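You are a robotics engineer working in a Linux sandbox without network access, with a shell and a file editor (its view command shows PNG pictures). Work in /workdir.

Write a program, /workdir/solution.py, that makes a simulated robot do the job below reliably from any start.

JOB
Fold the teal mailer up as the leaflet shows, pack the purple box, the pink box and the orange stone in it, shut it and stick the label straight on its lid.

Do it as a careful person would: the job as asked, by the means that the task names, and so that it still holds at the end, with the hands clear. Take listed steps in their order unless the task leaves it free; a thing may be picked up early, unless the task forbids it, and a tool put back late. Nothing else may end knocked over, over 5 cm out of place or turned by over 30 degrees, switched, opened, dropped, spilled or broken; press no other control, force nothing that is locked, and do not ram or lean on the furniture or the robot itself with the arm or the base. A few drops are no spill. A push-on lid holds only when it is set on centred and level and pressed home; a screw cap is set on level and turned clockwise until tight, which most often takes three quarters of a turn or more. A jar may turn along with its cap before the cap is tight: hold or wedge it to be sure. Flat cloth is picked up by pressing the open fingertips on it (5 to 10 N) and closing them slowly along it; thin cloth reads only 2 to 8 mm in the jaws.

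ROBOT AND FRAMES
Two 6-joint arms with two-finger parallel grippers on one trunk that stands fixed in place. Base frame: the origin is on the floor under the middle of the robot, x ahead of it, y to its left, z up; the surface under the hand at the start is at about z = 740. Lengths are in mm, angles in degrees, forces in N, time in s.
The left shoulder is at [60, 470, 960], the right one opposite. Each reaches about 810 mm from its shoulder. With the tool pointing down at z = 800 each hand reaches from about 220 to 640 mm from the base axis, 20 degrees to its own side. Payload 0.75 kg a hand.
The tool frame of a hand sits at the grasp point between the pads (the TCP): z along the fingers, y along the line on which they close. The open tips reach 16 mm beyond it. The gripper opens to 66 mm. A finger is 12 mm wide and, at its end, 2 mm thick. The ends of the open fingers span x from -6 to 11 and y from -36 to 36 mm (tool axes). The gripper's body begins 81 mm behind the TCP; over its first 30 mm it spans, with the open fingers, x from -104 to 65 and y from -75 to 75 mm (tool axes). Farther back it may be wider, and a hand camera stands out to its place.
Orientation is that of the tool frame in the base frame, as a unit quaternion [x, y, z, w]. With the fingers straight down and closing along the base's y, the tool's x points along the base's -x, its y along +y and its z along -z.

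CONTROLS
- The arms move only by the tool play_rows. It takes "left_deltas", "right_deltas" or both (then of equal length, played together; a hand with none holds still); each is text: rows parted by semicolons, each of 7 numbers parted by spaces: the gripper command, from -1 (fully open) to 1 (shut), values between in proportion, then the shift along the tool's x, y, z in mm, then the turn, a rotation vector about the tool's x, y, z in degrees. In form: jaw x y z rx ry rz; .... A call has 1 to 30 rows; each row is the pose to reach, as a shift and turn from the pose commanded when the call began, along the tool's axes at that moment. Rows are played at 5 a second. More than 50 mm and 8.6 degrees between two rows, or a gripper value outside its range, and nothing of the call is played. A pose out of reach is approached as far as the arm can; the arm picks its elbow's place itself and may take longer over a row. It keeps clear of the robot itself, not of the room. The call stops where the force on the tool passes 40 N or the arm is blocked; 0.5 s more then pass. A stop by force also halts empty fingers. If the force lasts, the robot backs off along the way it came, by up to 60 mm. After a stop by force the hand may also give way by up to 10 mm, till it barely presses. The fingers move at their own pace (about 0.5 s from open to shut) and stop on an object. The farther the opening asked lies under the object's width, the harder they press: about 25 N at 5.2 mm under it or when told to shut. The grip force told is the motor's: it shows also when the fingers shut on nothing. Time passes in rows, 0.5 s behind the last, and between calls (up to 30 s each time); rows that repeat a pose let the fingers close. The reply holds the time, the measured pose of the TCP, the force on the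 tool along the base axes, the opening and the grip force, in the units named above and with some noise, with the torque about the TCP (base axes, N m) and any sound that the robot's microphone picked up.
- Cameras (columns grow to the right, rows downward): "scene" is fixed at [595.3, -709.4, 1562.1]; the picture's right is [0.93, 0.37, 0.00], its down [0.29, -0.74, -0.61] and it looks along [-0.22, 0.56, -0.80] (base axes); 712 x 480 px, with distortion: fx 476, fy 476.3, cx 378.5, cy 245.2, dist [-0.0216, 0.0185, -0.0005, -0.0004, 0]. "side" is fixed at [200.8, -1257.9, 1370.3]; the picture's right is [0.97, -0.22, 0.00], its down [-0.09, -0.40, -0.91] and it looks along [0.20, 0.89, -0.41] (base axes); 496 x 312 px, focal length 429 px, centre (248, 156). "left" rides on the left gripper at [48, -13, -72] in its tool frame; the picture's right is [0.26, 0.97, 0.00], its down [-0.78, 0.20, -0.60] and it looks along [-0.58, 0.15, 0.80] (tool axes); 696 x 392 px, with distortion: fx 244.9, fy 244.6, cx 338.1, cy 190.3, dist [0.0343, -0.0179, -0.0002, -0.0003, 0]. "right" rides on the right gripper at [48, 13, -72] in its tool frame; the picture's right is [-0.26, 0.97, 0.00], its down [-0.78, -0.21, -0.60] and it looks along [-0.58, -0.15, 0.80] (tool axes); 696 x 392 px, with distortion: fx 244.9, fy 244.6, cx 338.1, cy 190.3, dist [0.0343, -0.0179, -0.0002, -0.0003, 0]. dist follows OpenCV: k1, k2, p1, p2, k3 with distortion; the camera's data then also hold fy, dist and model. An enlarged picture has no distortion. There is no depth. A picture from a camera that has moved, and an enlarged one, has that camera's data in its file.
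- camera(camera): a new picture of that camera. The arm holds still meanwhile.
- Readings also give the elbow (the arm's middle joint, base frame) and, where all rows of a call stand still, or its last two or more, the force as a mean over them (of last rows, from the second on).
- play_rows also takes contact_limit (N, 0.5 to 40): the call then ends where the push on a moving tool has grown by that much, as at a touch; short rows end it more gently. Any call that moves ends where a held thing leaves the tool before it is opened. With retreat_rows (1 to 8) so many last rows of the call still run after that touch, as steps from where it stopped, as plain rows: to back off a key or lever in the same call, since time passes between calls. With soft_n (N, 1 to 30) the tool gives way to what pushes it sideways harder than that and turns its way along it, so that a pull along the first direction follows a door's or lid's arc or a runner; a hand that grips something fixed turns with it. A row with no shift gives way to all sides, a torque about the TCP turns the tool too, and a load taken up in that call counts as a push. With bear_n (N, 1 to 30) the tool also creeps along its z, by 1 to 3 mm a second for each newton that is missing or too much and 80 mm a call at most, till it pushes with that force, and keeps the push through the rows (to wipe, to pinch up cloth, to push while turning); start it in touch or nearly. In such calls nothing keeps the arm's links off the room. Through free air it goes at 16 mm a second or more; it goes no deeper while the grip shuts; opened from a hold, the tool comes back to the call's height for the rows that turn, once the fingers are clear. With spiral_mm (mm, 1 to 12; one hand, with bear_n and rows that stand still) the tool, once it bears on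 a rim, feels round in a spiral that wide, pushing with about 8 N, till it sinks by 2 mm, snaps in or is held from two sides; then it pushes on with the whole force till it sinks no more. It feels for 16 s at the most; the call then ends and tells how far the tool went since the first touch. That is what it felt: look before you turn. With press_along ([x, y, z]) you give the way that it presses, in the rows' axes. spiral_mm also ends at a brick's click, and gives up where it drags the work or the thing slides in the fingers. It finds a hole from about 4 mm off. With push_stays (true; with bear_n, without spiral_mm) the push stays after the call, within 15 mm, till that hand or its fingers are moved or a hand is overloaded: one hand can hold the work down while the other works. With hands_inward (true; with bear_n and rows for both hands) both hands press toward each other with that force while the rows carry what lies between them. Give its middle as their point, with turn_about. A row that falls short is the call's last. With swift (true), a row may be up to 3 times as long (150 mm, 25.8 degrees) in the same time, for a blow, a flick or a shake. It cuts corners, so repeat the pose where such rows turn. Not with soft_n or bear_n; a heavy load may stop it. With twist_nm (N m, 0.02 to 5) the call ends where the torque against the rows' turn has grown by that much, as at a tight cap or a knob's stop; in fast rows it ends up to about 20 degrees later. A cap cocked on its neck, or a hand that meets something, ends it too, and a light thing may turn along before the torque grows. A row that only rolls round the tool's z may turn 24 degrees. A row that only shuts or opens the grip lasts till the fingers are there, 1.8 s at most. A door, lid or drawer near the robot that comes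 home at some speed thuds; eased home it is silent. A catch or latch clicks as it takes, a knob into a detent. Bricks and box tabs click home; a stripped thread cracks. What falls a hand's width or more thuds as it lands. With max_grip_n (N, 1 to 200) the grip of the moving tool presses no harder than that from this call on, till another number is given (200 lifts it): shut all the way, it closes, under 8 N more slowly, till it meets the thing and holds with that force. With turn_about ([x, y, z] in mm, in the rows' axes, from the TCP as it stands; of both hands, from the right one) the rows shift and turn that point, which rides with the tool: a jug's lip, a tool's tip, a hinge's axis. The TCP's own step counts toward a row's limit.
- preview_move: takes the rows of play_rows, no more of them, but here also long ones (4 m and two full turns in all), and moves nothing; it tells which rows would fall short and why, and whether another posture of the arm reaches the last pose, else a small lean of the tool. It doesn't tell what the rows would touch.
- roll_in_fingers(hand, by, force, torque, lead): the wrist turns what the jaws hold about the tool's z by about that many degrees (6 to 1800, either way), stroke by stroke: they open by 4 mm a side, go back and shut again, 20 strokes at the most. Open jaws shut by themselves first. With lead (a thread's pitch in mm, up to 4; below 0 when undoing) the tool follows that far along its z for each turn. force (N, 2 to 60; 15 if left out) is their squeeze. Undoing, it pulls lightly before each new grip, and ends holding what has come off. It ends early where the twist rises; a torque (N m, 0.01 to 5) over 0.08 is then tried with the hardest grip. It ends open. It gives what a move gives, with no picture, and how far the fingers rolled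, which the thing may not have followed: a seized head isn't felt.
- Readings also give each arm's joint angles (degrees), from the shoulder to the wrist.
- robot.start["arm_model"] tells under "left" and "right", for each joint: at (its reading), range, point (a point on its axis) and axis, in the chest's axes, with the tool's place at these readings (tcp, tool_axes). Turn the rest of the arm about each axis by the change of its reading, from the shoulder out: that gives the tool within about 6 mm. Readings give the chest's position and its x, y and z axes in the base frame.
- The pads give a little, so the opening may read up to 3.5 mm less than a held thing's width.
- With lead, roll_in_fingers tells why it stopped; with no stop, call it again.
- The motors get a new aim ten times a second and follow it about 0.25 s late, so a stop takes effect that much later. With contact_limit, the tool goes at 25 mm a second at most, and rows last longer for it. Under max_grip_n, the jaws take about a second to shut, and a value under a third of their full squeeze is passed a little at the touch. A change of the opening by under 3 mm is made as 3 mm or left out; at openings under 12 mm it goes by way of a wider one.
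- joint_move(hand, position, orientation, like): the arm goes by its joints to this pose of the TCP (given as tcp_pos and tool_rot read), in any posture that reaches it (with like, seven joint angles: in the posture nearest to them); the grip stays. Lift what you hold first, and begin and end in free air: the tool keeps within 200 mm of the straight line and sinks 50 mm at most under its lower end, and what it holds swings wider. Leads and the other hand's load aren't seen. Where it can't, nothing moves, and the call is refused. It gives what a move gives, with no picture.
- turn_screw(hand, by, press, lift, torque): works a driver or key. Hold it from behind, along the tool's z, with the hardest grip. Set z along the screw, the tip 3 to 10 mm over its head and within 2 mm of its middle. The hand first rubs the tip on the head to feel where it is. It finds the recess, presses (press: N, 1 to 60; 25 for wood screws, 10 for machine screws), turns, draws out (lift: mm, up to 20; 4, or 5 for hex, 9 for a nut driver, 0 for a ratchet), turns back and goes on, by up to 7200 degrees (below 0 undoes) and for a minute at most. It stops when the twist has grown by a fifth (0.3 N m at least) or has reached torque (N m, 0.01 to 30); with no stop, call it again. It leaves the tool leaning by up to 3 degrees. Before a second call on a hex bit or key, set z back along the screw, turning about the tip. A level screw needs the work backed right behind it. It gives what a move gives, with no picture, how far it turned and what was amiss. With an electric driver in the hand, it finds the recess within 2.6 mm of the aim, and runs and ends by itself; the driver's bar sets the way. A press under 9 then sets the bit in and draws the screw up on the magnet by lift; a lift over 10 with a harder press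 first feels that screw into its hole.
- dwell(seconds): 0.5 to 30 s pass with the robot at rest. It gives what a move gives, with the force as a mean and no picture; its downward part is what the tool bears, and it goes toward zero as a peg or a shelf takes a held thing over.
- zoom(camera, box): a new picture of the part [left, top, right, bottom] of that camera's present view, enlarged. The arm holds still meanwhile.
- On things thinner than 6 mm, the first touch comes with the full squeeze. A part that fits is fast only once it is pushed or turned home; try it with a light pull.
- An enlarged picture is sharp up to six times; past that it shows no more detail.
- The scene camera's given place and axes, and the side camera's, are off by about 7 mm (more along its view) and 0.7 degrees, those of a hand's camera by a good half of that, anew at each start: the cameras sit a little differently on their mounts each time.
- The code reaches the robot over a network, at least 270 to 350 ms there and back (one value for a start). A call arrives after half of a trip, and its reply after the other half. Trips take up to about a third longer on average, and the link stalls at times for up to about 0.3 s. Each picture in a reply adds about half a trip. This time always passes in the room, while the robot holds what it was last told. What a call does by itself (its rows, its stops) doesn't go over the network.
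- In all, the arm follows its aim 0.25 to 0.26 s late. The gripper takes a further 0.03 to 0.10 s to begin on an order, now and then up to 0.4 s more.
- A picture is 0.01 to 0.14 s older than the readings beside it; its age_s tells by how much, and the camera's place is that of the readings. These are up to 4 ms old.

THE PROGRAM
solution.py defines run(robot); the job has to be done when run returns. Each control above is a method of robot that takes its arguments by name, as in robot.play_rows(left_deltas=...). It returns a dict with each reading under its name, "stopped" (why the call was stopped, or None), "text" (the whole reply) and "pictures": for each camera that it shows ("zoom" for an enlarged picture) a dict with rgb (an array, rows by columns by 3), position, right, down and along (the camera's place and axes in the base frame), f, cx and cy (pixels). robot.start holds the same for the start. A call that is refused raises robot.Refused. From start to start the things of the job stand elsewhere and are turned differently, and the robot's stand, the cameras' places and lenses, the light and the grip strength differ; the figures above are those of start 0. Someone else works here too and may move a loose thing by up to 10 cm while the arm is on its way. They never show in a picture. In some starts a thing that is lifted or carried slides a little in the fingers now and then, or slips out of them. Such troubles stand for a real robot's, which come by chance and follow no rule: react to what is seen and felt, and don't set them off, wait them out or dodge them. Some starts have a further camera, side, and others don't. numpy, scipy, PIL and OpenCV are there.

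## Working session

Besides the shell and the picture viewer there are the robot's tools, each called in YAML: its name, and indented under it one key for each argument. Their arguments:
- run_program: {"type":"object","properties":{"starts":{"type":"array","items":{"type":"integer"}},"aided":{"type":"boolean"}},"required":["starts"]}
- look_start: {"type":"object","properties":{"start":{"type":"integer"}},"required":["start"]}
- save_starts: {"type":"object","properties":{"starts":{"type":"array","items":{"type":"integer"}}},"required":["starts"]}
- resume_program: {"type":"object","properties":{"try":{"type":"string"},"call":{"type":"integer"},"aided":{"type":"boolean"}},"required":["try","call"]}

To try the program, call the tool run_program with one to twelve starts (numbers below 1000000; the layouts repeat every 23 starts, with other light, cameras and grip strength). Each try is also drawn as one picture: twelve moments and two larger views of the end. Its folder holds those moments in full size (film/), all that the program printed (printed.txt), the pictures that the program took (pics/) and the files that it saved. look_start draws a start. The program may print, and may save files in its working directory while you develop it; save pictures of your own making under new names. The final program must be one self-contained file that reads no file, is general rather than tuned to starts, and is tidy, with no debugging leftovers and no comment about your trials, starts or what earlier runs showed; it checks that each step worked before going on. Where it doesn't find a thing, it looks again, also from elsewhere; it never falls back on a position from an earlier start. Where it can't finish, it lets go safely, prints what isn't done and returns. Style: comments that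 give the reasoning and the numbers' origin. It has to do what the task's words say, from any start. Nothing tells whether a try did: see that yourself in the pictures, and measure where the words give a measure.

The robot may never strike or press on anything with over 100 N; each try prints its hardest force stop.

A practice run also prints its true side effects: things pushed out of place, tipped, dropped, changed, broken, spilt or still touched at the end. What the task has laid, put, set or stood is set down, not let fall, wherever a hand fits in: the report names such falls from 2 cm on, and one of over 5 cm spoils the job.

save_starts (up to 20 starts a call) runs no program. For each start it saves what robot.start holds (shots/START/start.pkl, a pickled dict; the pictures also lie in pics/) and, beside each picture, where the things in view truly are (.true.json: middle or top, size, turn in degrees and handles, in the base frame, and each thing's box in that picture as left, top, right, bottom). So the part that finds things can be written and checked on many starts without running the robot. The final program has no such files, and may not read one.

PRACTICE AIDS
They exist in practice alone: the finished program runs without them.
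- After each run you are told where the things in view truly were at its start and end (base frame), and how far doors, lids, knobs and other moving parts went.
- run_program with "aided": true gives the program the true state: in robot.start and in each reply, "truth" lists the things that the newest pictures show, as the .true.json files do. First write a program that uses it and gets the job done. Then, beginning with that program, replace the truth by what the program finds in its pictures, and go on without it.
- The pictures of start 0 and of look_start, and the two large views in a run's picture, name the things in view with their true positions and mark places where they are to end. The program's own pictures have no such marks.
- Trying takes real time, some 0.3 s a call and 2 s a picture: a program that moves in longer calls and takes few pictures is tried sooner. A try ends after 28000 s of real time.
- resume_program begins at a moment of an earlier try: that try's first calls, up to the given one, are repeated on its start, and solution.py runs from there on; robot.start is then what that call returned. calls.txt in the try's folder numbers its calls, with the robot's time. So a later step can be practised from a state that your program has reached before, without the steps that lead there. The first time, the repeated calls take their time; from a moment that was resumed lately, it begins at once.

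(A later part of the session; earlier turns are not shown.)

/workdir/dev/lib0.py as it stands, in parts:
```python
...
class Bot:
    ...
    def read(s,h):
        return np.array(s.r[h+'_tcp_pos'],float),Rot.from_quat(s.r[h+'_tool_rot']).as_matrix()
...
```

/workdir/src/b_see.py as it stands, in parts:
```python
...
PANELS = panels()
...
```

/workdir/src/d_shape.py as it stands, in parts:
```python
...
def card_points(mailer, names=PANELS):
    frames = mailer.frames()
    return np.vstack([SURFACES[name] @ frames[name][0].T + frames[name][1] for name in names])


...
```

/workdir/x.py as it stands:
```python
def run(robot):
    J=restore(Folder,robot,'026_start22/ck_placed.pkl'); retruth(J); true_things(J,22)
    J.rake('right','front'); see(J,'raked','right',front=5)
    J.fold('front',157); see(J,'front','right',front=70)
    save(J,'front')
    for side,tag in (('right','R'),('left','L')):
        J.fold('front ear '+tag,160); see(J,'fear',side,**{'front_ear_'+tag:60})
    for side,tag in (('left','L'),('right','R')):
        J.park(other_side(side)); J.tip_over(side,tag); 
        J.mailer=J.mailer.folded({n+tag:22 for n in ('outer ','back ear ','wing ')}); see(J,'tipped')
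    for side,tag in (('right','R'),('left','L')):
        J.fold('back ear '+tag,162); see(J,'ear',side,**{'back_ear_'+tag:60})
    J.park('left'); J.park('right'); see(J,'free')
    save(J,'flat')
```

```bash
cd /workdir; cat src/d_shape.py; cat src/z_dev.py
```

```text
# ---------------------------------------------------------------- keeping the hands clear

class Solid:
    """A convex body, given as rings of four corners each."""

    def __init__(self, rings):
        rings = np.array(rings, float)
        self.planes = np.unique(ConvexHull(rings.reshape(-1, 3)).equations.round(4), axis=0)
        edges = [(r[k], r[k - 1]) for r in rings for k in range(4)] + [(a[k], b[k]) for a, b in zip(rings, rings[1:]) for k in range(4)]
        self.points = np.unique(np.vstack([np.linspace(a, b, int(np.linalg.norm(b - a) / 22) + 2) for a, b in edges]).round(2), axis=0)

    def distance(self, points):
        return (points @ self.planes[:, :3].T + self.planes[:, 3]).max(1)


def hand_part(*sections):
    """From rectangular sections: depth behind the fingertips, x from, x to, y from, y to."""
    return Solid([[(x0, y0, -d), (x1, y0, -d), (x1, y1, -d), (x0, y1, -d)] for d, x0, x1, y0, y1 in sections])


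# Measured on pictures of the gripper; the origin is the point between the fingertips' ends.
FINGER = hand_part((0, -4.8, 4.9, 0, 2.2), (30, -16, 14, 0, 14), (65, -28, 28, 0, 25), (90, -28, 28, 0, 25))
PALM = (hand_part((88, -32, 28, -75, 75), (125, -32, 28, -75, 75)),       # rail
        hand_part((125, -37, 33, -35, 35), (245, -37, 33, -35, 35)),      # motor and wrist
        hand_part((86, 28, 64, -26, 26), (122, 28, 64, -26, 26)),         # the camera in use
        hand_part((100, -114, -32, -26, 26), (165, -114, -32, -26, 26)))  # the stalk opposite
PALM_POINTS = np.vstack([part.points for part in PALM])


def hand_points(station):
    """Points on the palm and on the fingers of a hand at this station."""
    tip, R, jaw = station
    finger = FINGER.points + (0, 16.5 * (1 - jaw), 0)
    return PALM_POINTS @ R.T + tip, np.vstack([finger, finger * (1, -1, 1)]) @ R.T + tip


def hand_distance(station, points, fingers=True):
    """How near the points come to the hand, or to its palm alone."""
    tip, R, jaw = station
    local = (points - tip) @ R
    local = local[(np.abs(local - (-25, 0, -120)) < (140, 125, 175)).all(1)]
    if not len(local):
        return 50.0
    parts = [part.distance(local).min() for part in PALM]
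    if fingers:
        parts.append(FINGER.distance(np.c_[local[:, 0], np.abs(local[:, 1]) - 16.5 * (1 - jaw), local[:, 2]]).min())
    return min(parts)


def plate_distance(points):
    """The plate that carries the arms ends at x = 175 and is 833 high."""
    return np.maximum(points[:, 0] - 175, points[:, 2] - 833).min()


def surface_samples(name):
    outline = PANELS[name][3]
    grid = np.stack(np.meshgrid(*[np.arange(a + 8, b, 18) for a, b in zip(outline.min(0), outline.max(0))]), -1).reshape(-1, 2)
    grid = grid[inside(outline, grid)]
    return np.vstack([RIMS[name][0][::2], np.c_[grid, np.zeros(len(grid))]])


SURFACES = {name: surface_samples(name) for name in PANELS}


def card_points(mailer, names=PANELS):
    frames = mailer.frames()
    return np.vstack([SURFACES[name] @ frames[name][0].T + frames[name][1] for name in names])


class Surroundings:
    """What a hand has to keep clear of: the table, the robot's own plate, things, card that stands up, the other hand."""

    def __init__(self, things, mailers, touched=(), others=()):
        self.things, self.others = things, others
        card = np.unique(np.vstack([card_points(m, [name for name in PANELS if name not in touched]) for m in mailers]).round(1), axis=0)
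        self.points = np.vstack([card[card[:, 2] > TABLE + 8]] + [thing.points for thing in things])

    def clearance(self, station):
        palm, fingers = hand_points(station)
        hand = np.vstack([palm, fingers])
        gaps = [palm[:, 2].min() - TABLE - CARD, plate_distance(hand), hand_distance(station, self.points)]
        gaps += [thing.distance(hand).min() for thing in self.things]
        gaps += [min(hand_distance(other, hand), hand_distance(station, np.vstack(hand_points(other)))) - 4 for other in self.others]
        return min(gaps)


def other_side(side):
    return SIDES[side == "left"]


def some(stations, count=5):
    return [stations[k] for k in np.unique(np.linspace(0, len(stations) - 1, count).round().astype(int))]


class Hands(Eyes):
    """The robot, choosing among ways to hold its hands and finding paths between them."""

    things = ()

    def station(self, side):
        return self.arms[side].aim() + (self.arms[side].jaw,)

    def go(self, side, stations, **options):
        return self.move(**{side: stations}, **options)

    def around(self, side, touched=(), mailers=None, others=None):
        others = [self.station(other_side(side))] if others is None else others
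        return Surroundings(self.things, mailers or [self.mailer], touched, others)

    def rank(self, side, options, around, count=1):
        """The cheapest of (cost, stations) pairs, once tight reach and clearance are charged for."""
        arm, reached, found = self.arms[side], [], []
        for cost, stations in options:
            q, room = arm.postures(stations)
            if room.min() > 0 and np.abs(np.diff(q, axis=0)).max(initial=0) < 100:
                reached.append((cost + max(0, 30 - room.min()) ** 2 / 30 + np.abs(q[:, 5]).max() / 60, len(reached), stations, q))
        for cost, _, stations, q in sorted(reached):
            if len(found) >= count and cost >= found[count - 1][0]:
                break
            gap = 20
            for station, angles in zip(some(stations), some(q)):
                if gap > 3:
                    # The robot shuns its plate by its own readings, which are a little off.
                    tcp, R = arm.chain(angles)[:2]
                    gap = min(gap, around.clearance(station), plate_distance(np.vstack(hand_points((tcp + R @ TIP, R, station[2])))) - 3)
            if gap > 3:
                found = sorted(found + [(cost + (20 - gap) ** 2 / 6, stations)], key=lambda f: f[0])
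        return found[:count]

    def best(self, side, options, around):
        return (self.rank(side, options, around) or [(np.inf, None)])[0]

    def choose(self, side, options, around, purpose):
        stations = self.best(side, options, around)[1]
        if stations is None:
            raise GiveUp(f"the {side} hand has no room to {purpose}")
        return stations

    def pair(self, side, options, touched, helps, held, mailers):
        """The cheapest way for one hand to work while the other stays at the last station of a way to help."""
        found = (np.inf, None, None)
        for cost, work in self.rank(side, options, self.around(side, touched, mailers[:1], []), 20):
            if cost < found[0]:
                more, help_ = self.best(other_side(side), helps, self.around(other_side(side), held, mailers, some(work)))
                found = min(found, (cost + more, work, help_), key=lambda f: f[0])
        return found

    def travel(self, side, goal, settle=0):
        """Go from one free place to another by the joints, over whatever stands between."""
        arm, around, start = self.arms[side], self.around(side), self.station(side)
        enough = min(25, around.clearance(start) - 2, around.clearance(goal) - 2)
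        paths = []
        for height in (0, 40, 80, 130, 190, 250):
            ends = []
            for tip, R, jaw in (start, goal):
                raised = [(tip + UP * height + unit((arm.points[1] - tip) * (1, 1, 0)) * back, R, jaw) for back in range(0, height + 1, 20)]
                room = arm.postures(raised)[1]
                ends.append(raised[np.argmax(np.minimum(room, 3))])
            q = arm.postures([start] + ends + [goal])[0]
            rows = []
            for a, b, jaw in zip(q, q[1:], (start[2], goal[2], goal[2])):
                count = int(np.ceil(np.abs((b - a) / (3, 3, 4, 7, 6, 7)).max() + 1e-6))
                rows += [(a + (b - a) * f, jaw) for f in np.arange(1, count + 1) / count]
            poses = [arm.true_pose(q, way=np.zeros(6)) + (jaw,) for q, jaw in rows[::2]]
            paths.append((min(around.clearance((tcp + R @ TIP, R, jaw)) for tcp, R, jaw in poses), rows))
            if paths[-1][0] >= enough:
                break
        rows = max(paths, key=lambda path: path[0])[1]
        rows[-1] = (arm.posture(*goal[:2], rows[-1][0])[0], goal[2])
        done = self.play({side: rows})
        if done and settle and self.lag(side) > 1.2:
            done = self.play({side: rows[-1:]}, from_reading=True)
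        return done

    def make_room(self, side, *stations):
        """Send the other hand aside where it is near these stations."""
        other = self.station(other_side(side))
        if min(np.linalg.norm(other[0] - s[0]) for s in stations) < 330:
            self.park(other_side(side))

    def park(self, side):
        self.travel(side, self.rest(side))

# ---------------------------------------------------------------- development only
import pickle, os, time, traceback
np.set_printoptions(precision=1, suppress=True, linewidth=220)
LOG = open('log.txt', 'a', buffering=1)
def log(*a): print(*a, file=LOG)
_call = Rig.call
def _counted(self, name, **k):
    r = _call(self, name, **k)
    self.n = getattr(self, 'n', 0) + 1
    if r.get('stopped') or 'out of reach' in r['text'] or 'microphone' in r['text'] or 'sound' in r['text']:
        log('  !', self.n, [l for l in r['text'].split('\n') if not l.startswith(('left_', 'right_', 'chest', 't:')) and 'allow a turn' not in l])
    if 'truth' in r:
        self.truth = getattr(self, 'truth', {})
        for t in r['truth']: self.truth[t['name'].replace('teal mailer ', '')] = dict(t, n=self.n)
    return r
Rig.call = _counted
def _pack(v):
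    if type(v).__name__ in globals() and isinstance(globals()[type(v).__name__],type) and type(v).__module__==_pack.__module__: return ('__obj',type(v).__name__,_pack(v.__dict__))
    if isinstance(v,dict): return {k:_pack(x) for k,x in v.items()}
    if type(v) in (list,tuple): return type(v)(_pack(x) for x in v)
    return v
def _unpack(v):
    if type(v) is tuple and len(v)==3 and isinstance(v[0],str) and v[0]=='__obj':
        o=globals()[v[1]].__new__(globals()[v[1]]); o.__dict__.update(_unpack(v[2])); return o
    if isinstance(v,dict): return {k:_unpack(x) for k,x in v.items()}
    if type(v) in (list,tuple): return type(v)(_unpack(x) for x in v)
    return v
def save(job, name):
    d = {k: _pack(v) for k, v in job.__dict__.items() if k not in ('robot', 'reply')}
    pickle.dump(d, open(f'ck_{name}.pkl', 'wb')); log('CHECKPOINT', name, 'call', job.n)
def restore(cls, robot, path):
    d = _unpack(pickle.load(open('/workdir/runs/' + path, 'rb'))); job = cls.__new__(cls); job.__dict__.update(d); job.robot = robot; job.reply = robot.start
    for s, a in d['arms'].items():
        if isinstance(a,dict): job.arms[s] = Arm.__new__(Arm); job.arms[s].extra_lead = np.zeros((2, 6)); job.arms[s].__dict__.update(a)
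    if isinstance(d['mailer'],dict): job.mailer = Mailer(0, 0, 0); job.mailer.__dict__.update(d['mailer'])
    return job
def angles(job, tag=''):
    T = job.truth; m = T.get('teal mailer')
    log(job.n, tag, 'T:', m['centre'], m['yaw'], m['tilt'], {k.replace('left ', 'L').replace('right ', 'R').replace(' wall', ''): round(t['now']) for k, t in T.items() if 'now' in t and t['n'] == job.n and abs(t['now']) > 1})
def snap(job, tag='', side=None, centre=None, size=200):
    if side: v = job.look(side)
    else:
        if not hasattr(job, 'scene0'): w = job.look('scene'); job.scene0 = (w.p, w.R, w.f, w.centre)
        p, R, f, c = job.scene0; q = ((job.mailer.at(0, 20, 40) if centre is None else centre) - p) @ R; u = q[:2] / q[2] * f + c; h = size * f[0] / q[2]
        v = job.look('scene', [max(0, u[0] - h), max(0, u[1] - h * .7), min(712, u[0] + h), min(480, u[1] + h * .7)])
    os.makedirs('s', exist_ok=True); cv2.imwrite(f's/{job.n:04d}_{tag}.png', v.rgb[..., ::-1])
    if hasattr(job, 'truth'): angles(job, tag)
    return v
def state(job, side, tag=''):
    a = job.arms[side]; t, R = a.tip()
    log(job.n, tag, side[0], 'tip', job.mailer.local(t), 'lag', job.mailer.axes.T @ (t - a.aim()[0]), 'F', job.mailer.axes.T @ a.force, 'q', a.q.round(), 'o', a.opening)
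def H(J, z, y): return J.mailer.axes @ tool_axes(z, y)
def F(J, p, R, which=0, o=0): return (J.mailer.at(*p) - which * o / 2 * R[:, 1], R, jaw_for(o))
def retruth(J):
    m=J.truth['teal mailer']; J.mailer.x,J.mailer.y=m['centre'][:2]; J.mailer.yaw=m['yaw']
def pick(J,side,p,z,y):
    """of the two rolls, the one with the wrist nearest its middle"""
    a=J.arms[side]; best=None
    for s in (1,-1):
        R=H(J,z,s*np.array(y,float)); q,m=a.posture(J.mailer.at(*p),R,a.q)
        c=m*50+abs(q[5])
        if best is None or c<best[0]: best=(c,R)
    return best[1]

def face(J,z,x):
    z=unit(z); return H(J,z,cross(z,np.array(x,float)))

def note(J,side,tag,pic=False):
    a=J.arms[side]; t,R=a.tip(); m=J.mailer
    A,B=sorted((m.local(t+s*R[:,1]*a.opening/2) for s in (1,-1)),key=lambda p:-np.hypot(*p[:2])); o=J.arms['left' if side=='right' else 'right']
    log(J.n,tag,'A',A,'B',B,'aimz',round(a.aim()[0][2]-740,1),'F',m.axes.T@a.force,'o',a.opening,J.reply.get(side+'_gripper_force'),'other',round(np.linalg.norm(o.force)))
    if pic: snap(J,tag,side)
Folder.note=note
def peer(J,side,eye,target,roll,q0):
    a=J.arms[side]; al=unit(target-eye)
    r=unit(cross(al,UP)); C=np.column_stack([r,cross(al,r),al])@about_z(roll); R=C@a.lens_axes.T
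    tip=eye-R@a.lens+R@TIP; q,m=a.posture(tip+UP*100,R,np.array(q0,float)); assert m<2
    J.play({side:[(a.q_aim+(q-a.q_aim)*f,-1) for f in np.linspace(0,1,30)[1:]]}); J.go(side,[(tip,R)],settle=1)
def closeup(J,side,point,size,tag):
    a=J.arms[side]; p,R=a.camera_pose(a.q); q=(point-p)@R; u=q[:2]/q[2]*245+(338,190); h=size*245/q[2]
    v=J.look(side,[u[0]-h,u[1]-h*.56,u[0]+h,u[1]+h*.56]); os.makedirs('s',exist_ok=True)
    im=v.rgb[..., ::-1]
    if v.R[2,1]>0: im=im[::-1,::-1]
    cv2.imwrite(f's/{J.n:04d}_{tag}.png',im); angles(J,tag)
TN={'front':'front wall','back':'back wall','lid':'lid','flap':'flap'}
for t,w in (('L','left'),('R','right')):
    TN.update({f'front ear {t}':f'{w} front ear',f'back ear {t}':f'{w} back ear',f'outer {t}':f'{w} outer wall',f'top {t}':f'{w} wall top',f'inner {t}':f'{w} inner wall',f'wing {t}':f'{w} lid wing'})
def see(J,tag,side=None,**need):
    snap(J,tag,side)
    if 'DRY' in globals(): return
    retruth(J)
    for k,v in TN.items():
        if v in J.truth and 'now' in J.truth[v] and J.truth[v]['n']==J.n: J.mailer.angles[k]=J.truth[v]['now']
    for k,v in need.items(): assert J.mailer.angles[k.replace('_',' ')]>v,k
def brief(J,side,st):
    q,room=J.arms[side].postures(st); R=J.mailer.axes.T@st[1][1]
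    return f"{side[0]} room {room.min():.0f} at {J.mailer.local(st[1][0]).round()} z {R[:,2].round(2).tolist()} x {R[:,0].round(1).tolist()}"
def report(J,side,cost,work,hold): log('   plan',round(cost,1),brief(J,side,work),'|',brief(J,other_side(side),hold))
Hands.report=report
_choose=Hands.choose
def _logged(self,side,options,around,purpose):
    st=_choose(self,side,options,around,purpose); log('   plan',purpose,brief(self,side,st),'gap',round(min(around.clearance(s) for s in some(st))),'n',len(st)); return st
Hands.choose=_logged
def block(x,y,yaw,sx,sy,z0,z1):
    Q=about_z(yaw); return Solid([[Q@vec(a*sx/2,b*sy/2,z)+vec(x,y,0) for a,b in ((-1,-1),(1,-1),(1,1),(-1,1))] for z in (z0,z1)])
def true_things(J,layout):
    l=pickle.load(open('/workdir/truths.pkl','rb'))[layout]['label']; c=vec(*l['centre'])+about_z(l['yaw'])[:,1]*37
    J.things=[block(*c[:2],l['yaw'],120,118,740,816),block(*l['centre'][:2],l['yaw'],100,92,800,817)]
```

```bash
cd /workdir; cat src/e_fold.py; cat dry.py; cat build.py; cat L
```

```text
# ---------------------------------------------------------------- folding

SHUT, OPEN = 1.0, -1.0
TAGS = {"L": -1, "R": 1}


def branch(name):
    """A panel with all that hang on it."""
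    return [name] + [n for child, (parent, *_) in PANELS.items() if parent == name for n in branch(child)]


def swung(mailer, name, angle):
    """The mailer at some moments while this crease folds to the angle."""
    return [mailer.folded({name: a}) for a in np.linspace(mailer.angles[name], angle, 8)]


def leaning(out, lean, slant=0.0, roll=0.0):
    """Tool axes: the fingers down and closing along out, the wrist leaning towards out, then slanted round it."""
    return turned(out * slant) @ tool_axes(-UP * cosd(lean) - out * sind(lean), out) @ about_z(roll)


def low_corner(R, width=2.2):
    """How far a fingertip's lowest corner lies under its middle."""
    return 5 * abs(R[2, 0]) + width * abs(R[2, 1])


def backed(station, distance, jaw=None):
    """The station drawn back along the fingers."""
    return station[0] - distance * station[1][:, 2], station[1], station[2] if jaw is None else jaw


def raised(station, height):
    return (station[0] + UP * height,) + tuple(station[1:])


class Edge:
    """A free edge of the flat blank: the panel that folds, a point of its crease, the way out, and how far the edge is."""

    def __init__(self, mailer, name, along):
        _, crease, out, _ = PANELS[name]
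        self.name, self.aside = name, abs(along) * (name == "front")
        self.length = {"front": 57.4, "outer": 121.9}.get(name.split(" ")[0], 49.5)
        self.width = 182 if name == "front" else 54
        self.crease, self.out = mailer.at(*(crease + along * np.abs(cross(out, UP)))), mailer.axes @ out

    def way(self, angle):
        return self.out * cosd(angle) + UP * sind(angle)

    def at(self, radius, angle, off=0.0):
        """A point off the panel's outer face."""
        return self.crease + UP * CARD / 2 + radius * self.way(angle) + (CARD / 2 + off) * self.way(angle - 90)


def edges(mailer, name):
    """Places to work on a panel's edge: the middle of an ear's straight end, both sides of the front wall's notch."""
    return [Edge(mailer, name, along) for along in ((-65, -38, 38, 65) if name == "front" else (75,) if "ear" in name else (-25, 0, 25))]


class Folder(Hands):
    # ------------------------------------------------------------ raking up a flat edge

    def rake_ways(self, mailer, name):
        for edge in edges(mailer, name):
            for slant in (0, -10, 10, -20, 20, -30, 30):
                for roll in (0, 180):
                    for tilt in (38, 31):
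                        yield edge.aside / 30 + abs(slant) * 0.8 + (38 - tilt), self.rake_stations(edge, slant, roll, tilt)

    @staticmethod
    def rake_stations(edge, slant, roll, tilt):
        def grip(opening, rise):
            """The outer tip on the table just beyond the edge, and the inner one this far above the card."""
            R = leaning(edge.out, np.degrees(np.arcsin((CARD + rise) / opening)), slant, roll)
            outer = edge.at(edge.length + 4.5, 0) + UP * low_corner(R)
            return outer - R[:, 1] * np.sign(R[:, 1] @ edge.out) * opening / 2, R, jaw_for(opening)

        start, axis = grip(66, 0.3), cross(edge.out, UP)
        closing = [grip(66 - 3.2 * k, rise) for k, rise in enumerate((-0.5, -0.9, -1.2, -1.5, -1.7, -1.9), 1)]
        tip, R, jaw = closing[3]
        return [raised(start, 45), start] + closing + [(edge.crease + turned(axis * tilt) @ (tip - edge.crease), turned(axis * tilt) @ R, jaw)]

    def rake(self, side, name):
        """Pinch a flat panel between a fingertip at its edge and one pressing near its crease, and tip it up."""
        arm = self.arms[side]
        above, start, *closing, end = self.choose(side, self.rake_ways(self.mailer, name), self.around(side), "lift an edge")
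        edge, swing = edges(self.mailer, name)[0], turn_of(end[1] @ closing[3][1].T)
        push = -12 * UP - 2.5 * edge.out
        self.travel(side, above)
        self.go(side, [raised(start, 7), start, arm.pushing(start, -3 * UP)], step=5, free=False)
        self.note(side, "down")
        # The hand levels out as the jaws close, until the inner tip drags the edge against the outer one.
        for station in closing:
            self.go(side, [arm.pushing(station, push)] * 2, free=False, max_grip_n=10)
            if arm.opening > 33 * (1 - station[2]) + 0.8 and self.reply[side + "_gripper_force"] > 7:
                break
        self.note(side, "in")
        hinge = edge.crease + edge.out * (4.5 + min(edge.length - arm.opening, 0)) + UP * CARD
        turns = [turned(unit(swing) * a) for a in np.r_[2, np.linspace(7, np.linalg.norm(swing), 6)]]
        path = [(hinge + Q @ (station[0] - hinge), Q @ station[1], jaw_for(arm.opening - 9)) for Q in turns]
        self.go(side, [arm.pushing(s, -11 * UP) for s in path], turn=8, free=False, max_grip_n=6)
        self.note(side, "up", True)
        # The inner tip comes out of the crease upright, while the outer one swings clear of the edge.
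        leave = [arm.pushing(s[:2] + (OPEN,), -2 * UP) for s in path[:2:-1]]
        self.go(side, leave + [raised(backed(path[3], 0, OPEN), h) for h in (6, 50)], turn=8, free=False, max_grip_n=200)
        self.mailer = self.mailer.folded({name: 0.56 * (np.linalg.norm(swing) - 11)})

    # ------------------------------------------------------------ holding the blank

    def press_ways(self, side, mailer):
        home = unit((self.arms[side].points[1] - mailer.at(0, 0, 0)) * (1, 1, 0))
        leans = [(home, 10)] + [(about_z(heading) @ home, lean) for heading in (0, -35, 35) for lean in (25, 40)]
        for x in (-65, -35, 0, 35, 65):
            for y in (-20, 31):
                for out, lean in leans:
                    for roll in (0, 90, -90):
                        station = (mailer.at(x, y, CARD + 1), leaning(out, lean, 0, roll), SHUT)
                        yield abs(lean - 25) / 5 + abs(x) / 7, [raised(station, 70), station]

    def press(self, side, stations):
        above, station = stations
        self.travel(side, above)
        self.go(side, [raised(station, 8)])
        self.go(side, [station, self.arms[side].pushing(station, -15 * UP)], step=4, free=False)
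        self.note(side, "press")

    def lift_off(self, side):
        tip, R = self.arms[side].tip()
        self.go(side, [(tip, R), (tip + UP * 80, R)], free=False)

    def pinch_ways(self, side, mailer, name):
        """Ways to take an upright panel from above, 18 mm under its top edge."""
        upright = mailer.folded({name: np.clip(mailer.angles[name], 75, 84 if name == "front" else 95)})
        normal = upright.frames()[name][0][:, 2]
        spots = [(x, -92) for x in (-60, -28, 28, 60)] if name == "front" else [(TAGS[name[-1]] * 122, 84)]
        for spot in spots:
            for slant in (0, -15, 15, -30, 30):
                for roll in (0, 180):
                    station = (upright.on(name, *spot), turned(normal * slant) @ tool_axes(-UP, normal) @ about_z(roll), jaw_for(40))
                    yield abs(slant) / 8, [backed(station, 55), station]

    def pinch(self, side, name, work=()):
        around = self.around(side, branch(name), others=some(work, 8) or None)
        return self.take_hold(side, *self.choose(side, self.pinch_ways(side, self.mailer, name), around, "take hold of the blank"))

    def take_hold(self, side, above, station):
        arm = self.arms[side]
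        self.travel(side, above)
        self.go(side, [station], step=15, settle=1)
        self.go(side, [station[:2] + (SHUT,)] * 4, max_grip_n=200)
        self.note(side, "pinch")
        return 1.0 < arm.opening < 6

    def let_go(self, side):
        station = self.station(side)
        self.go(side, [backed(station, 0, jaw_for(40))] * 2 + [backed(station, 55, jaw_for(40))], step=20)

    def tipping_ways(self, side, mailer, tag):
        hinge = mailer.at(TAGS[tag] * HALF_X, 0, 0)
        for cost, (above, station) in self.pinch_ways(side, mailer, "front"):
            for angle in (55, 46, 37):
                turns = [turned(mailer.axes[:, 1] * TAGS[tag] * a) for a in np.linspace(0, angle, 9)[1:]]
                yield cost + (55 - angle) / 2, [above, station] + [(hinge + Q @ (station[0] - hinge), Q @ station[1], SHUT) for Q in turns]

    def tip_over(self, side, tag):
        """Hold the front wall and tip the blank sideways, so that the table bends up all the panels of that side."""
        above, station, *path = self.choose(side, self.tipping_ways(side, self.mailer, tag), self.around(side, PANELS), "tip the blank")
        self.take_hold(side, above, station)
        self.go(side, path, turn=7, free=False)
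        self.note(side, "tipped", True)
        self.go(side, path[-2::-1] + [station[:2] + (SHUT,)], turn=7, free=False)
        self.let_go(side)

    # ------------------------------------------------------------ folding a panel that lies on the table

    def sweep_ways(self, mailer, name, peak):
        for edge in edges(mailer, name):
            for lean in (30, 18, 7):
                for slant in (0, -15, 15, -30, 30):
                    for roll in (0, 180):
                        R = leaning(edge.out, lean, slant, roll)
                        yield (30 - lean) / 2 + abs(slant) / 5 + edge.aside / 8, self.sweep_stations(edge, mailer.angles[name], peak, R)

    @staticmethod
    def sweep_stations(edge, start, peak, R, opening=50):
        outward = R[:, 1] * np.sign(R[:, 1] @ edge.out)
        finger = np.degrees(np.arctan2(-R[2, 2], -R[:, 2] @ edge.out))
        lowest = TABLE + 2 + 5 * abs(R[2, 0]) + 2.2 * abs(R[2, 1])

        def station(angle):
            """The edge lies on the outer finger's pad, until the panel stands steeper than the finger and its tip takes over."""
            if angle >= finger:
                tip = edge.at(edge.length - 14, angle)
            else:
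                tip = edge.at(edge.length, angle)
                tip = tip + R[:, 2] * min((tip[2] - lowest) / -R[2, 2], np.interp(angle - start, [15, 45], [11, 14]))
            return tip - outward * opening / 2, R, jaw_for(opening)

        arc = [station(a) for a in np.linspace(start, peak, int((peak - start) * edge.length / 500) + 2)]
        outside = (arc[0][0] + 10 * edge.out,) + arc[0][1:]
        return [raised(outside, 50), outside] + arc

    def sweep(self, side, name, peak, stations):
        """Set a finger against a panel's raised edge and push it over to this angle."""
        arm, edge, start = self.arms[side], edges(self.mailer, name)[0], self.mailer.angles[name]
        above, outside, *arc = stations
        angles = np.linspace(start, peak, len(arc))
        self.go(side, [raised(outside, 6), outside], step=15)
        arc = [arm.pushing(s, -edge.out * np.interp(a, [15, 40], [edge.width / 60, 0])) for s, a in zip(arc, angles)]
        self.go(side, arc[:1], step=4, free=False)
        self.note(side, "under", True)
        self.go(side, arc[1:], step=12, free=False)
        self.note(side, "peak", True)
        rest = 0.56 * (peak - 6.5)
        back = [s for s, a in zip(arc, angles) if a > rest - 600 / edge.length][::-1]
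        clear = (back[-1][0] + 22 * edge.way(rest),) + back[-1][1:]
        self.go(side, back[1:] + [clear, raised(clear, 40)], step=15)
        self.mailer = self.mailer.folded({name: rest})

    # ------------------------------------------------------------ folding an ear of the upright front wall

    def ear_ways(self, mailer, name, peak):
        upright = mailer
        for turn in range(0, 360, 45):
            R = leaning(about_z(turn) @ mailer.axes[:, 0], 0)
            # Where it meets the ear's top edge, the pair of shut fingers is about 22 mm thick.
            arc = [(upright.folded({name: a}).on(name, TAGS[name[-1]] * 120, -88, -12.5), R, SHUT) for a in np.linspace(-25, peak, 14)]
            yield 0, [raised(arc[0], 50)] + arc

    def turn_ear(self, side, name, peak, stations):
        above, *arc = stations
        self.go(side, arc[:1], step=15)
        self.go(side, arc[1:], step=10, free=False)
        self.note(side, "peak", True)
        rest = 0.56 * (peak - 6.5)
        back = arc[:int(len(arc) * (rest + 5) / (peak + 25)) - 1:-1]
        self.go(side, back + [raised(back[-1], 50)], step=15)
        self.mailer = self.mailer.folded({name: rest})

    def fold(self, name, peak):
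        """One hand holds the floor down while the other bends a crease to this angle."""
        ways, bend = (self.ear_ways, self.turn_ear) if "front ear" in name else (self.sweep_ways, self.sweep)
        plans = {side: self.pair(side, ways(self.mailer, name, peak), branch(name), list(self.press_ways(other_side(side), self.mailer)),
                                 (), swung(self.mailer, name, peak)) for side in SIDES}
        side = min(plans, key=lambda side: plans[side][0])
        cost, work, hold = plans[side]
        if work is None:
            raise GiveUp(f"the hands have no room to fold the {name}")
        self.report(side, cost, work, hold)
        self.make_room(side, work[0])
        self.travel(side, work[0])
        self.press(other_side(side), hold)
        bend(side, name, peak, work)
        self.lift_off(other_side(side))
"""dry run of solution.py on an ideal robot (no physics): catches crashes and reach problems"""
import runpy,pickle,sys,os,numpy as np,shutil
from scipy.spatial.transform import Rotation
shutil.rmtree('/tmp/dry',ignore_errors=True); os.makedirs('/tmp/dry'); os.chdir('/tmp/dry')
G=runpy.run_path('/workdir/solution.py'); G=G['run'].__globals__
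START=pickle.load(open('/workdir/shots/%s/start.pkl'%(sys.argv[1] if len(sys.argv)>1 else 22),'rb'))
class Fake:
    Refused=RuntimeError; start=START; dry=True
jobs=[]
def call(self,name,**k):
    self.n=getattr(self,'n',0)+1; r=dict(START,stopped=None,text=''); r.pop('truth',None)
    if name in('camera','zoom'): r['pictures']=dict(r['pictures'],zoom=r['pictures'][k['camera']])
    for t in ('left_deltas','right_deltas'):
        if t in k:
            rows=np.array([[float(v) for v in x.split()] for x in k[t].split(';')]); assert len(rows)<=30
            self.rows=getattr(self,'rows',0)+len(rows)
    self.reply=r; return r
G['Rig'].call=call
send=G['Rig'].send
def send2(self,rows,options):
    ok=send(self,rows,options)
    for s in rows:
        a=self.arms[s]; a.q=a.q_aim.copy(); a.way=np.zeros(6); a.tcp,a.tcp_axes=a.chain(a.q)[:2]; a.opening=max(33*(1-a.jaw),2.4)
    return ok
G['Rig'].send=send2
G['angles']=lambda *a,**k:None
G['DRY']=True
try: G['run'](Fake()); print('dry run ok')
finally:
    if '-v' in sys.argv: print(open('log.txt').read())
import sys,glob
src=''.join(open(f).read() for f in sorted(glob.glob('/workdir/src/[a-y]_*.py')))
if len(sys.argv)>1: src+=open('/workdir/src/z_dev.py').read()+'\n'+open(sys.argv[1]).read()
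compile(src,'solution.py','exec'); open('/workdir/solution.py','w').write(src)
#!/bin/bash
# last run: log + montage of snaps
d=$(ls -d /workdir/runs/* | tail -1); echo $d; cat $d/log.txt | cut -c1-${W:-330}; tail -5 $d/printed.txt
ls $d/s/*.png >/dev/null 2>&1 && python3 /workdir/mont.py ${1:-4} ${2:-400} $d/s/*.png
```

```bash
cd /workdir; python3 - <<'E'
import re
s=open('src/d_shape.py').read()
s=s.replace("card_points(m, [name for name in PANELS if name not in touched])","card_points(m, [name for name in PANELS if name not in touched or name == \"floor\"])")
open('src/d_shape.py','w').write(s)
E
python3 build.py x.py && time python3 dry.py 22 -v | cut -c1-250
```

```text
dry run ok
   plan lift an edge r room 26 at [ 65. -82.   2.] z [0.0, 0.05, -1.0] x [1.0, 0.0, 0.0] gap 46 n 9
58 down A [  66.8 -115.9   -2.8] B [ 66.9 -50.    0.1] aimz -1.4 F [-0.8  3.5  0.8] o 66.0 0.0 other 4
64 in A [  76.2 -109.8  -11. ] B [ 76.5 -63.  -10.1] aimz -10.5 F [-0.8  3.5  0.8] o 46.8 0.0 other 4
65 up A [ 74.4 -98.   17.7] B [ 74.8 -67.2  -4.2] aimz 6.8 F [-0.8  3.5  0.8] o 37.8 0.0 other 4
   plan 27.3 r room 30 at [ 66. -91.  18.] z [-0.22, 0.5, -0.84] x [1.0, 0.0, -0.3] | l room 58 at [-35.  31.   4.] z [0.42, -0.02, -0.91] x [-0.0, -1.0, 0.0]
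72 press A [-50.9  22.6 -22.3] B [-48.7  22.5 -21.4] aimz -21.9 F [2.1 3.1 0. ] o 2.4 0.1 other 4
74 under A [ 67.  -93.5   7.1] B [ 74.1 -50.6  31.7] aimz 19.4 F [-0.8  3.5  0.8] o 50.0 0.0 other 4
76 peak A [71.5 30.  43.9] B [ 65.  -13.3  19.8] aimz 31.9 F [-0.8  3.5  0.8] o 50.0 0.0 other 4
CHECKPOINT front call 80
   plan 18.4 r room 80 at [112. -80.  34.] z [0.0, 0.0, -1.0] x [-1.0, 0.0, 0.0] | l room 61 at [-35.  31.   4.] z [0.64, -0.02, -0.77] x [-0.0, -1.0, 0.0]
86 press A [-50.   21.3 -23.9] B [-48.1  21.2 -22.5] aimz -23.2 F [2.1 3.1 0. ] o 2.4 0.1 other 4
88 peak A [ 66.1 -35.4  38.9] B [ 66.1 -33.   38.9] aimz 38.9 F [-0.8  3.5  0.8] o 2.4 0.0 other 4
   plan 23.8 l room 68 at [-112.  -80.   34.] z [0.0, 0.0, -1.0] x [1.0, -0.0, 0.0] | r room 70 at [65. 31.  4.] z [-0.42, 0.02, -0.91] x [-0.9, 0.0, 0.4]
97 press A [ 77.8  21.9 -19.4] B [ 77.7  19.5 -19.3] aimz -19.3 F [-0.8  3.5  0.8] o 2.4 0.0 other 4
99 peak A [-66.1 -35.4  38.9] B [-66.1 -33.   38.9] aimz 38.9 F [2.1 3.1 0. ] o 2.4 0.1 other 4
   plan tip the blank l room 49 at [-28. -57.  41.] z [0.0, 0.0, -1.0] x [-1.0, -0.0, 0.0] gap 46 n 10
107 pinch A [-28.  -57.9  40.7] B [-28.  -55.5  40.7] aimz 40.7 F [2.1 3.1 0. ] o 2.4 0.1 other 4
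108 tipped A [-89.2 -57.9  76.8] B [-89.2 -55.5  76.8] aimz 76.8 F [2.1 3.1 0. ] o 2.4 0.1 other 4
   plan tip the blank r room 61 at [ 28. -57.  41.] z [0.0, 0.0, -1.0] x [1.0, 0.0, 0.0] gap 46 n 10
116 pinch A [ 28.  -57.9  40.7] B [ 28.  -55.5  40.7] aimz 40.7 F [-0.8  3.5  0.8] o 2.4 0.0 other 4
117 tipped A [ 89.2 -57.9  76.8] B [ 89.2 -55.5  76.8] aimz 76.8 F [-0.8  3.5  0.8] o 2.4 0.0 other 4
   plan 15.2 r room 51 at [119.  75.  22.] z [-0.5, -0.0, -0.87] x [0.0, -1.0, -0.0] | l room 58 at [-35.  31.   4.] z [0.42, -0.02, -0.91] x [-0.0, -1.0, 0.0]
125 press A [-50.9  22.6 -22.3] B [-48.7  22.5 -21.4] aimz -21.9 F [2.1 3.1 0. ] o 2.4 0.1 other 4
127 under A [128.3  73.6   9.6] B [85.1 73.5 34.8] aimz 22.2 F [-0.8  3.5  0.8] o 50.0 0.0 other 4
129 peak A [56.7 75.  13.9] B [13.4 75.  38.9] aimz 26.4 F [-0.8  3.5  0.8] o 50.0 0.0 other 4
   plan 24.2 l room 27 at [-119.   76.   22.] z [0.5, -0.22, -0.84] x [-0.0, -1.0, 0.3] | r room 63 at [65. 31.  4.] z [-0.14, 0.11, -0.98] x [0.6, 0.8, 0.0]
138 press A [ 76.6  20.2 -17.8] B [ 74.7  21.7 -17.5] aimz -17.6 F [-0.8  3.5  0.8] o 2.4 0.0 other 4
140 under A [-128.4   71.1   10.1] B [-85.2  77.5  34.4] aimz 22.3 F [2.1 3.1 0. ] o 50.0 0.1 other 4
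142 peak A [-56.7  75.   13.9] B [-13.4  81.4  38. ] aimz 26.0 F [2.1 3.1 0. ] o 50.0 0.1 other 4
CHECKPOINT flat call 149

real	0m20.033s
user	0m20.077s
sys	0m0.079s
```

View /workdir/start0/pics/000_scene.png

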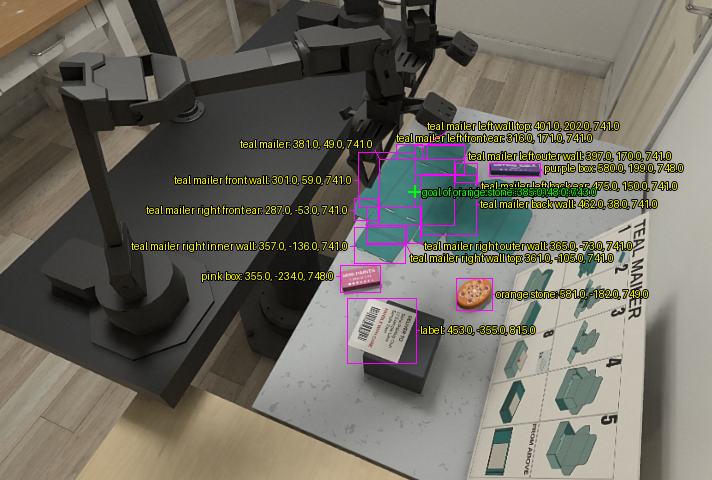

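resume_program:
  try: "runs/026_start22"
  call: 56
  aided: true

```text
start 22: the program crashed; ended at 209 s after 33 calls; force stops 0; side effects: none; picture: runs/047_start22/film.png
truly, at the start (base frame, mm): teal mailer middle [352.0, -22.0, 741.0], turned -92.0 degrees; purple box middle [481.0, 242.0, 748.0], turned -166.0 degrees; teal mailer inside top [356.0, -22.0, 743.0], turned -92.0 degrees; pink box middle [259.0, -388.0, 748.0], turned -93.0 degrees; orange stone middle [404.0, -512.0, 749.0], turned -100.0 degrees; label middle [342.0, -363.0, 815.0], turned -90.0 degrees; label feeder middle [379.0, -364.0, 777.0], turned -90.0 degrees; teal mailer right inner wall middle [347.0, -209.0, 741.0], turned to 0.0 degrees (shut 90.0, open 0.0); teal mailer front wall middle [271.0, -20.0, 741.0], turned to -0.0 degrees (shut 90.0, open 0.0); teal mailer right wall top middle [348.0, -177.0, 741.0], turned to 0.0 degrees (shut 90.0, open 0.0); teal mailer left front ear middle [275.0, 93.0, 741.0], turned to -0.0 degrees (shut 90.0, open 0.0); teal mailer left outer wall middle [355.0, 100.0, 741.0], turned to -0.0 degrees (shut 90.0, open 0.0); teal mailer right outer wall middle [349.0, -145.0, 741.0], turned to -0.0 degrees (shut 90.0, open 0.0); teal mailer left wall top middle [356.0, 133.0, 741.0], turned to 0.0 degrees (shut 90.0, open 0.0); teal mailer right front ear middle [269.0, -133.0, 741.0], turned to -0.0 degrees (shut 90.0, open 0.0); teal mailer back wall middle [434.0, -24.0, 741.0], turned to -0.0 degrees (shut 90.0, open 0.0)
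truly, at the end (base frame, mm): teal mailer middle [393.0, -3.0, 742.0], turned -88.0 degrees; purple box middle [481.0, 242.0, 748.0], turned -166.0 degrees; teal mailer inside top [397.0, -3.0, 743.0], turned -88.0 degrees; pink box middle [259.0, -388.0, 748.0], turned -93.0 degrees; orange stone middle [404.0, -512.0, 749.0], turned -100.0 degrees; label middle [342.0, -363.0, 815.0], turned -90.0 degrees; teal mailer right front ear middle [337.0, -118.0, 768.0], turned to -3.0 degrees (shut 90.0, open 0.0); teal mailer right outer wall middle [398.0, -125.0, 742.0], turned to 0.0 degrees (shut 90.0, open 0.0); teal mailer back wall middle [475.0, 0.0, 742.0], turned to 0.0 degrees (shut 90.0, open 0.0); teal mailer right wall top middle [399.0, -158.0, 742.0], turned to 0.5 degrees (shut 90.0, open 0.0); teal mailer front wall middle [334.0, -5.0, 769.0], turned to 76.4 degrees (shut 90.0, open 0.0); teal mailer left back ear middle [468.0, 113.0, 742.0], turned to 0.1 degrees (shut 90.0, open 0.0); teal mailer left outer wall middle [388.0, 119.0, 742.0], turned to 0.1 degrees (shut 90.0, open 0.0); teal mailer right inner wall middle [401.0, -190.0, 742.0], turned to -0.0 degrees (shut 90.0, open 0.0); teal mailer left front ear middle [326.0, 107.0, 767.0], turned to -9.7 degrees (shut 90.0, open 0.0); teal mailer left wall top middle [387.0, 152.0, 742.0], turned to 0.0 degrees (shut 90.0, open 0.0)
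truly, parts that move: teal mailer right inner wall turns from 90 (shut) to 0 (open) degrees: 0 at the start, 0 to 0 on the way, -0 at the end; teal mailer front wall turns from 90 (shut) to 0 (open) degrees: -0 at the start, -0 to 145.2 on the way, 76.4 at the end; teal mailer right wall top turns from 90 (shut) to 0 (open) degrees: 0 at the start, 0 to 0.5 on the way, 0.5 at the end; teal mailer left front ear turns from 90 (shut) to 0 (open) degrees: -0 at the start, -21.8 to -0 on the way, -9.7 at the end; teal mailer left outer wall turns from 90 (shut) to 0 (open) degrees: -0 at the start, -0 to 0.1 on the way, 0.1 at the end; teal mailer right outer wall turns from 90 (shut) to 0 (open) degrees: -0 at the start, -0 to 0.1 on the way, 0 at the end; teal mailer left wall top turns from 90 (shut) to 0 (open) degrees: 0 at the start, 0 to 0 on the way, 0 at the end; teal mailer right front ear turns from 90 (shut) to 0 (open) degrees: -0 at the start, -21.8 to -0 on the way, -3 at the end
Traceback (most recent call last):
  File "solution.py", line 1332, in run
    J.fold('front ear '+tag,160); see(J,'fear',side,**{'front_ear_'+tag:60})
                                  ~~~^^^^^^^^^^^^^^^^^^^^^^^^^^^^^^^^^^^^^^^
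  File "solution.py", line 1310, in see
    for k,v in need.items(): assert J.mailer.angles[k.replace('_',' ')]>v,k
                                    ^^^^^^^^^^^^^^^^^^^^^^^^^^^^^^^^^^^^^
AssertionError: front_ear_R
```

```bash
cd /workdir; W=220 ./L 4 400
```

```text
/workdir/runs/047_start22
   plan lift an edge r room 26 at [ 65. -82.   2.] z [0.0, 0.05, -1.0] x [1.0, 0.0, 0.0] gap 46 n 9
58 down A [  65.9 -115.     0.3] B [ 65.4 -49.1   3.7] aimz -1.4 F [ 2.1 -0.7 10. ] o 66.0 0.0 other 4
61 in A [  66.1 -113.9    0.2] B [ 65.1 -55.1   2.7] aimz -10.3 F [ 0.4 -3.5 21.6] o 58.8 8.0 other 2
62 up A [  66.5 -101.9   36.5] B [ 65.3 -54.5   4.1] aimz 5.0 F [ 3.8 -4.8 16.9] o 57.4 3.7 other 3
63 up T: [389.0, -5.0, 741.0] -88.0 0 {'front': 38}
65 raked T: [391.0, -4.0, 742.0] -88.0 0 {'front': 14}
   plan 27.7 r room 30 at [ 66. -91.  17.] z [-0.22, 0.5, -0.84] x [1.0, 0.0, -0.3] | l room 59 at [-35.  31.   4.] z [0.42, -0.02, -0.91] x [-0.0, -1.0, 0.0]
69 press A [-33.6  31.    3.4] B [-33.6  31.    3.4] aimz -21.8 F [ 2.8  0.3 19.4] o 0.0 23.1 other 4
71 under A [  62.  -104.7    5. ] B [ 67.5 -60.9  29.7] aimz 18.7 F [ 6.  -8.2  3.4] o 50.6 2.2 other 19
72 under T: [391.0, -4.0, 741.0] -88.0 0 {'front': 14}
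73 peak A [62.1 23.7 52.8] B [ 56.8 -19.6  28.3] aimz 31.9 F [ 12.5 -12.9  19.6] o 50.0 0.0 other 20
74 peak T: [393.0, -3.0, 741.0] -88.0 0 {'Rfront ear': -22, 'Lfront ear': -22, 'front': 145}
77 front T: [393.0, -3.0, 742.0] -88.0 0 {'Rfront ear': -10, 'Lfront ear': -10, 'front': 76}
CHECKPOINT front call 77
   plan 12.3 r room 81 at [112. -84.  30.] z [0.0, 0.0, -1.0] x [-1.0, 0.0, 0.0] | l room 61 at [-35.  31.   4.] z [0.64, -0.02, -0.77] x [-0.0, -1.0, 0.0]
83 press A [-36.   30.7   2.7] B [-36.   30.7   2.7] aimz -23.2 F [-0.5 -0.6 24.8] o 0.0 23.0 other 3
85 peak A [ 65.5 -40.7  41.2] B [ 65.5 -40.7  41.2] aimz 41.1 F [ 6.  -4.7  1.8] o 0.0 21.7 other 23
86 peak T: [393.0, -3.0, 741.0] -88.0 0 {'Rfront ear': -3, 'Lfront ear': -10, 'front': 111}
89 fear T: [393.0, -3.0, 742.0] -88.0 0 {'Rfront ear': -3, 'Lfront ear': -10, 'front': 76}
                                  ~~~^^^^^^^^^^^^^^^^^^^^^^^^^^^^^^^^^^^^^^^
  File "solution.py", line 1310, in see
    for k,v in need.items(): assert J.mailer.angles[k.replace('_',' ')]>v,k
                                    ^^^^^^^^^^^^^^^^^^^^^^^^^^^^^^^^^^^^^
AssertionError: front_ear_R
```

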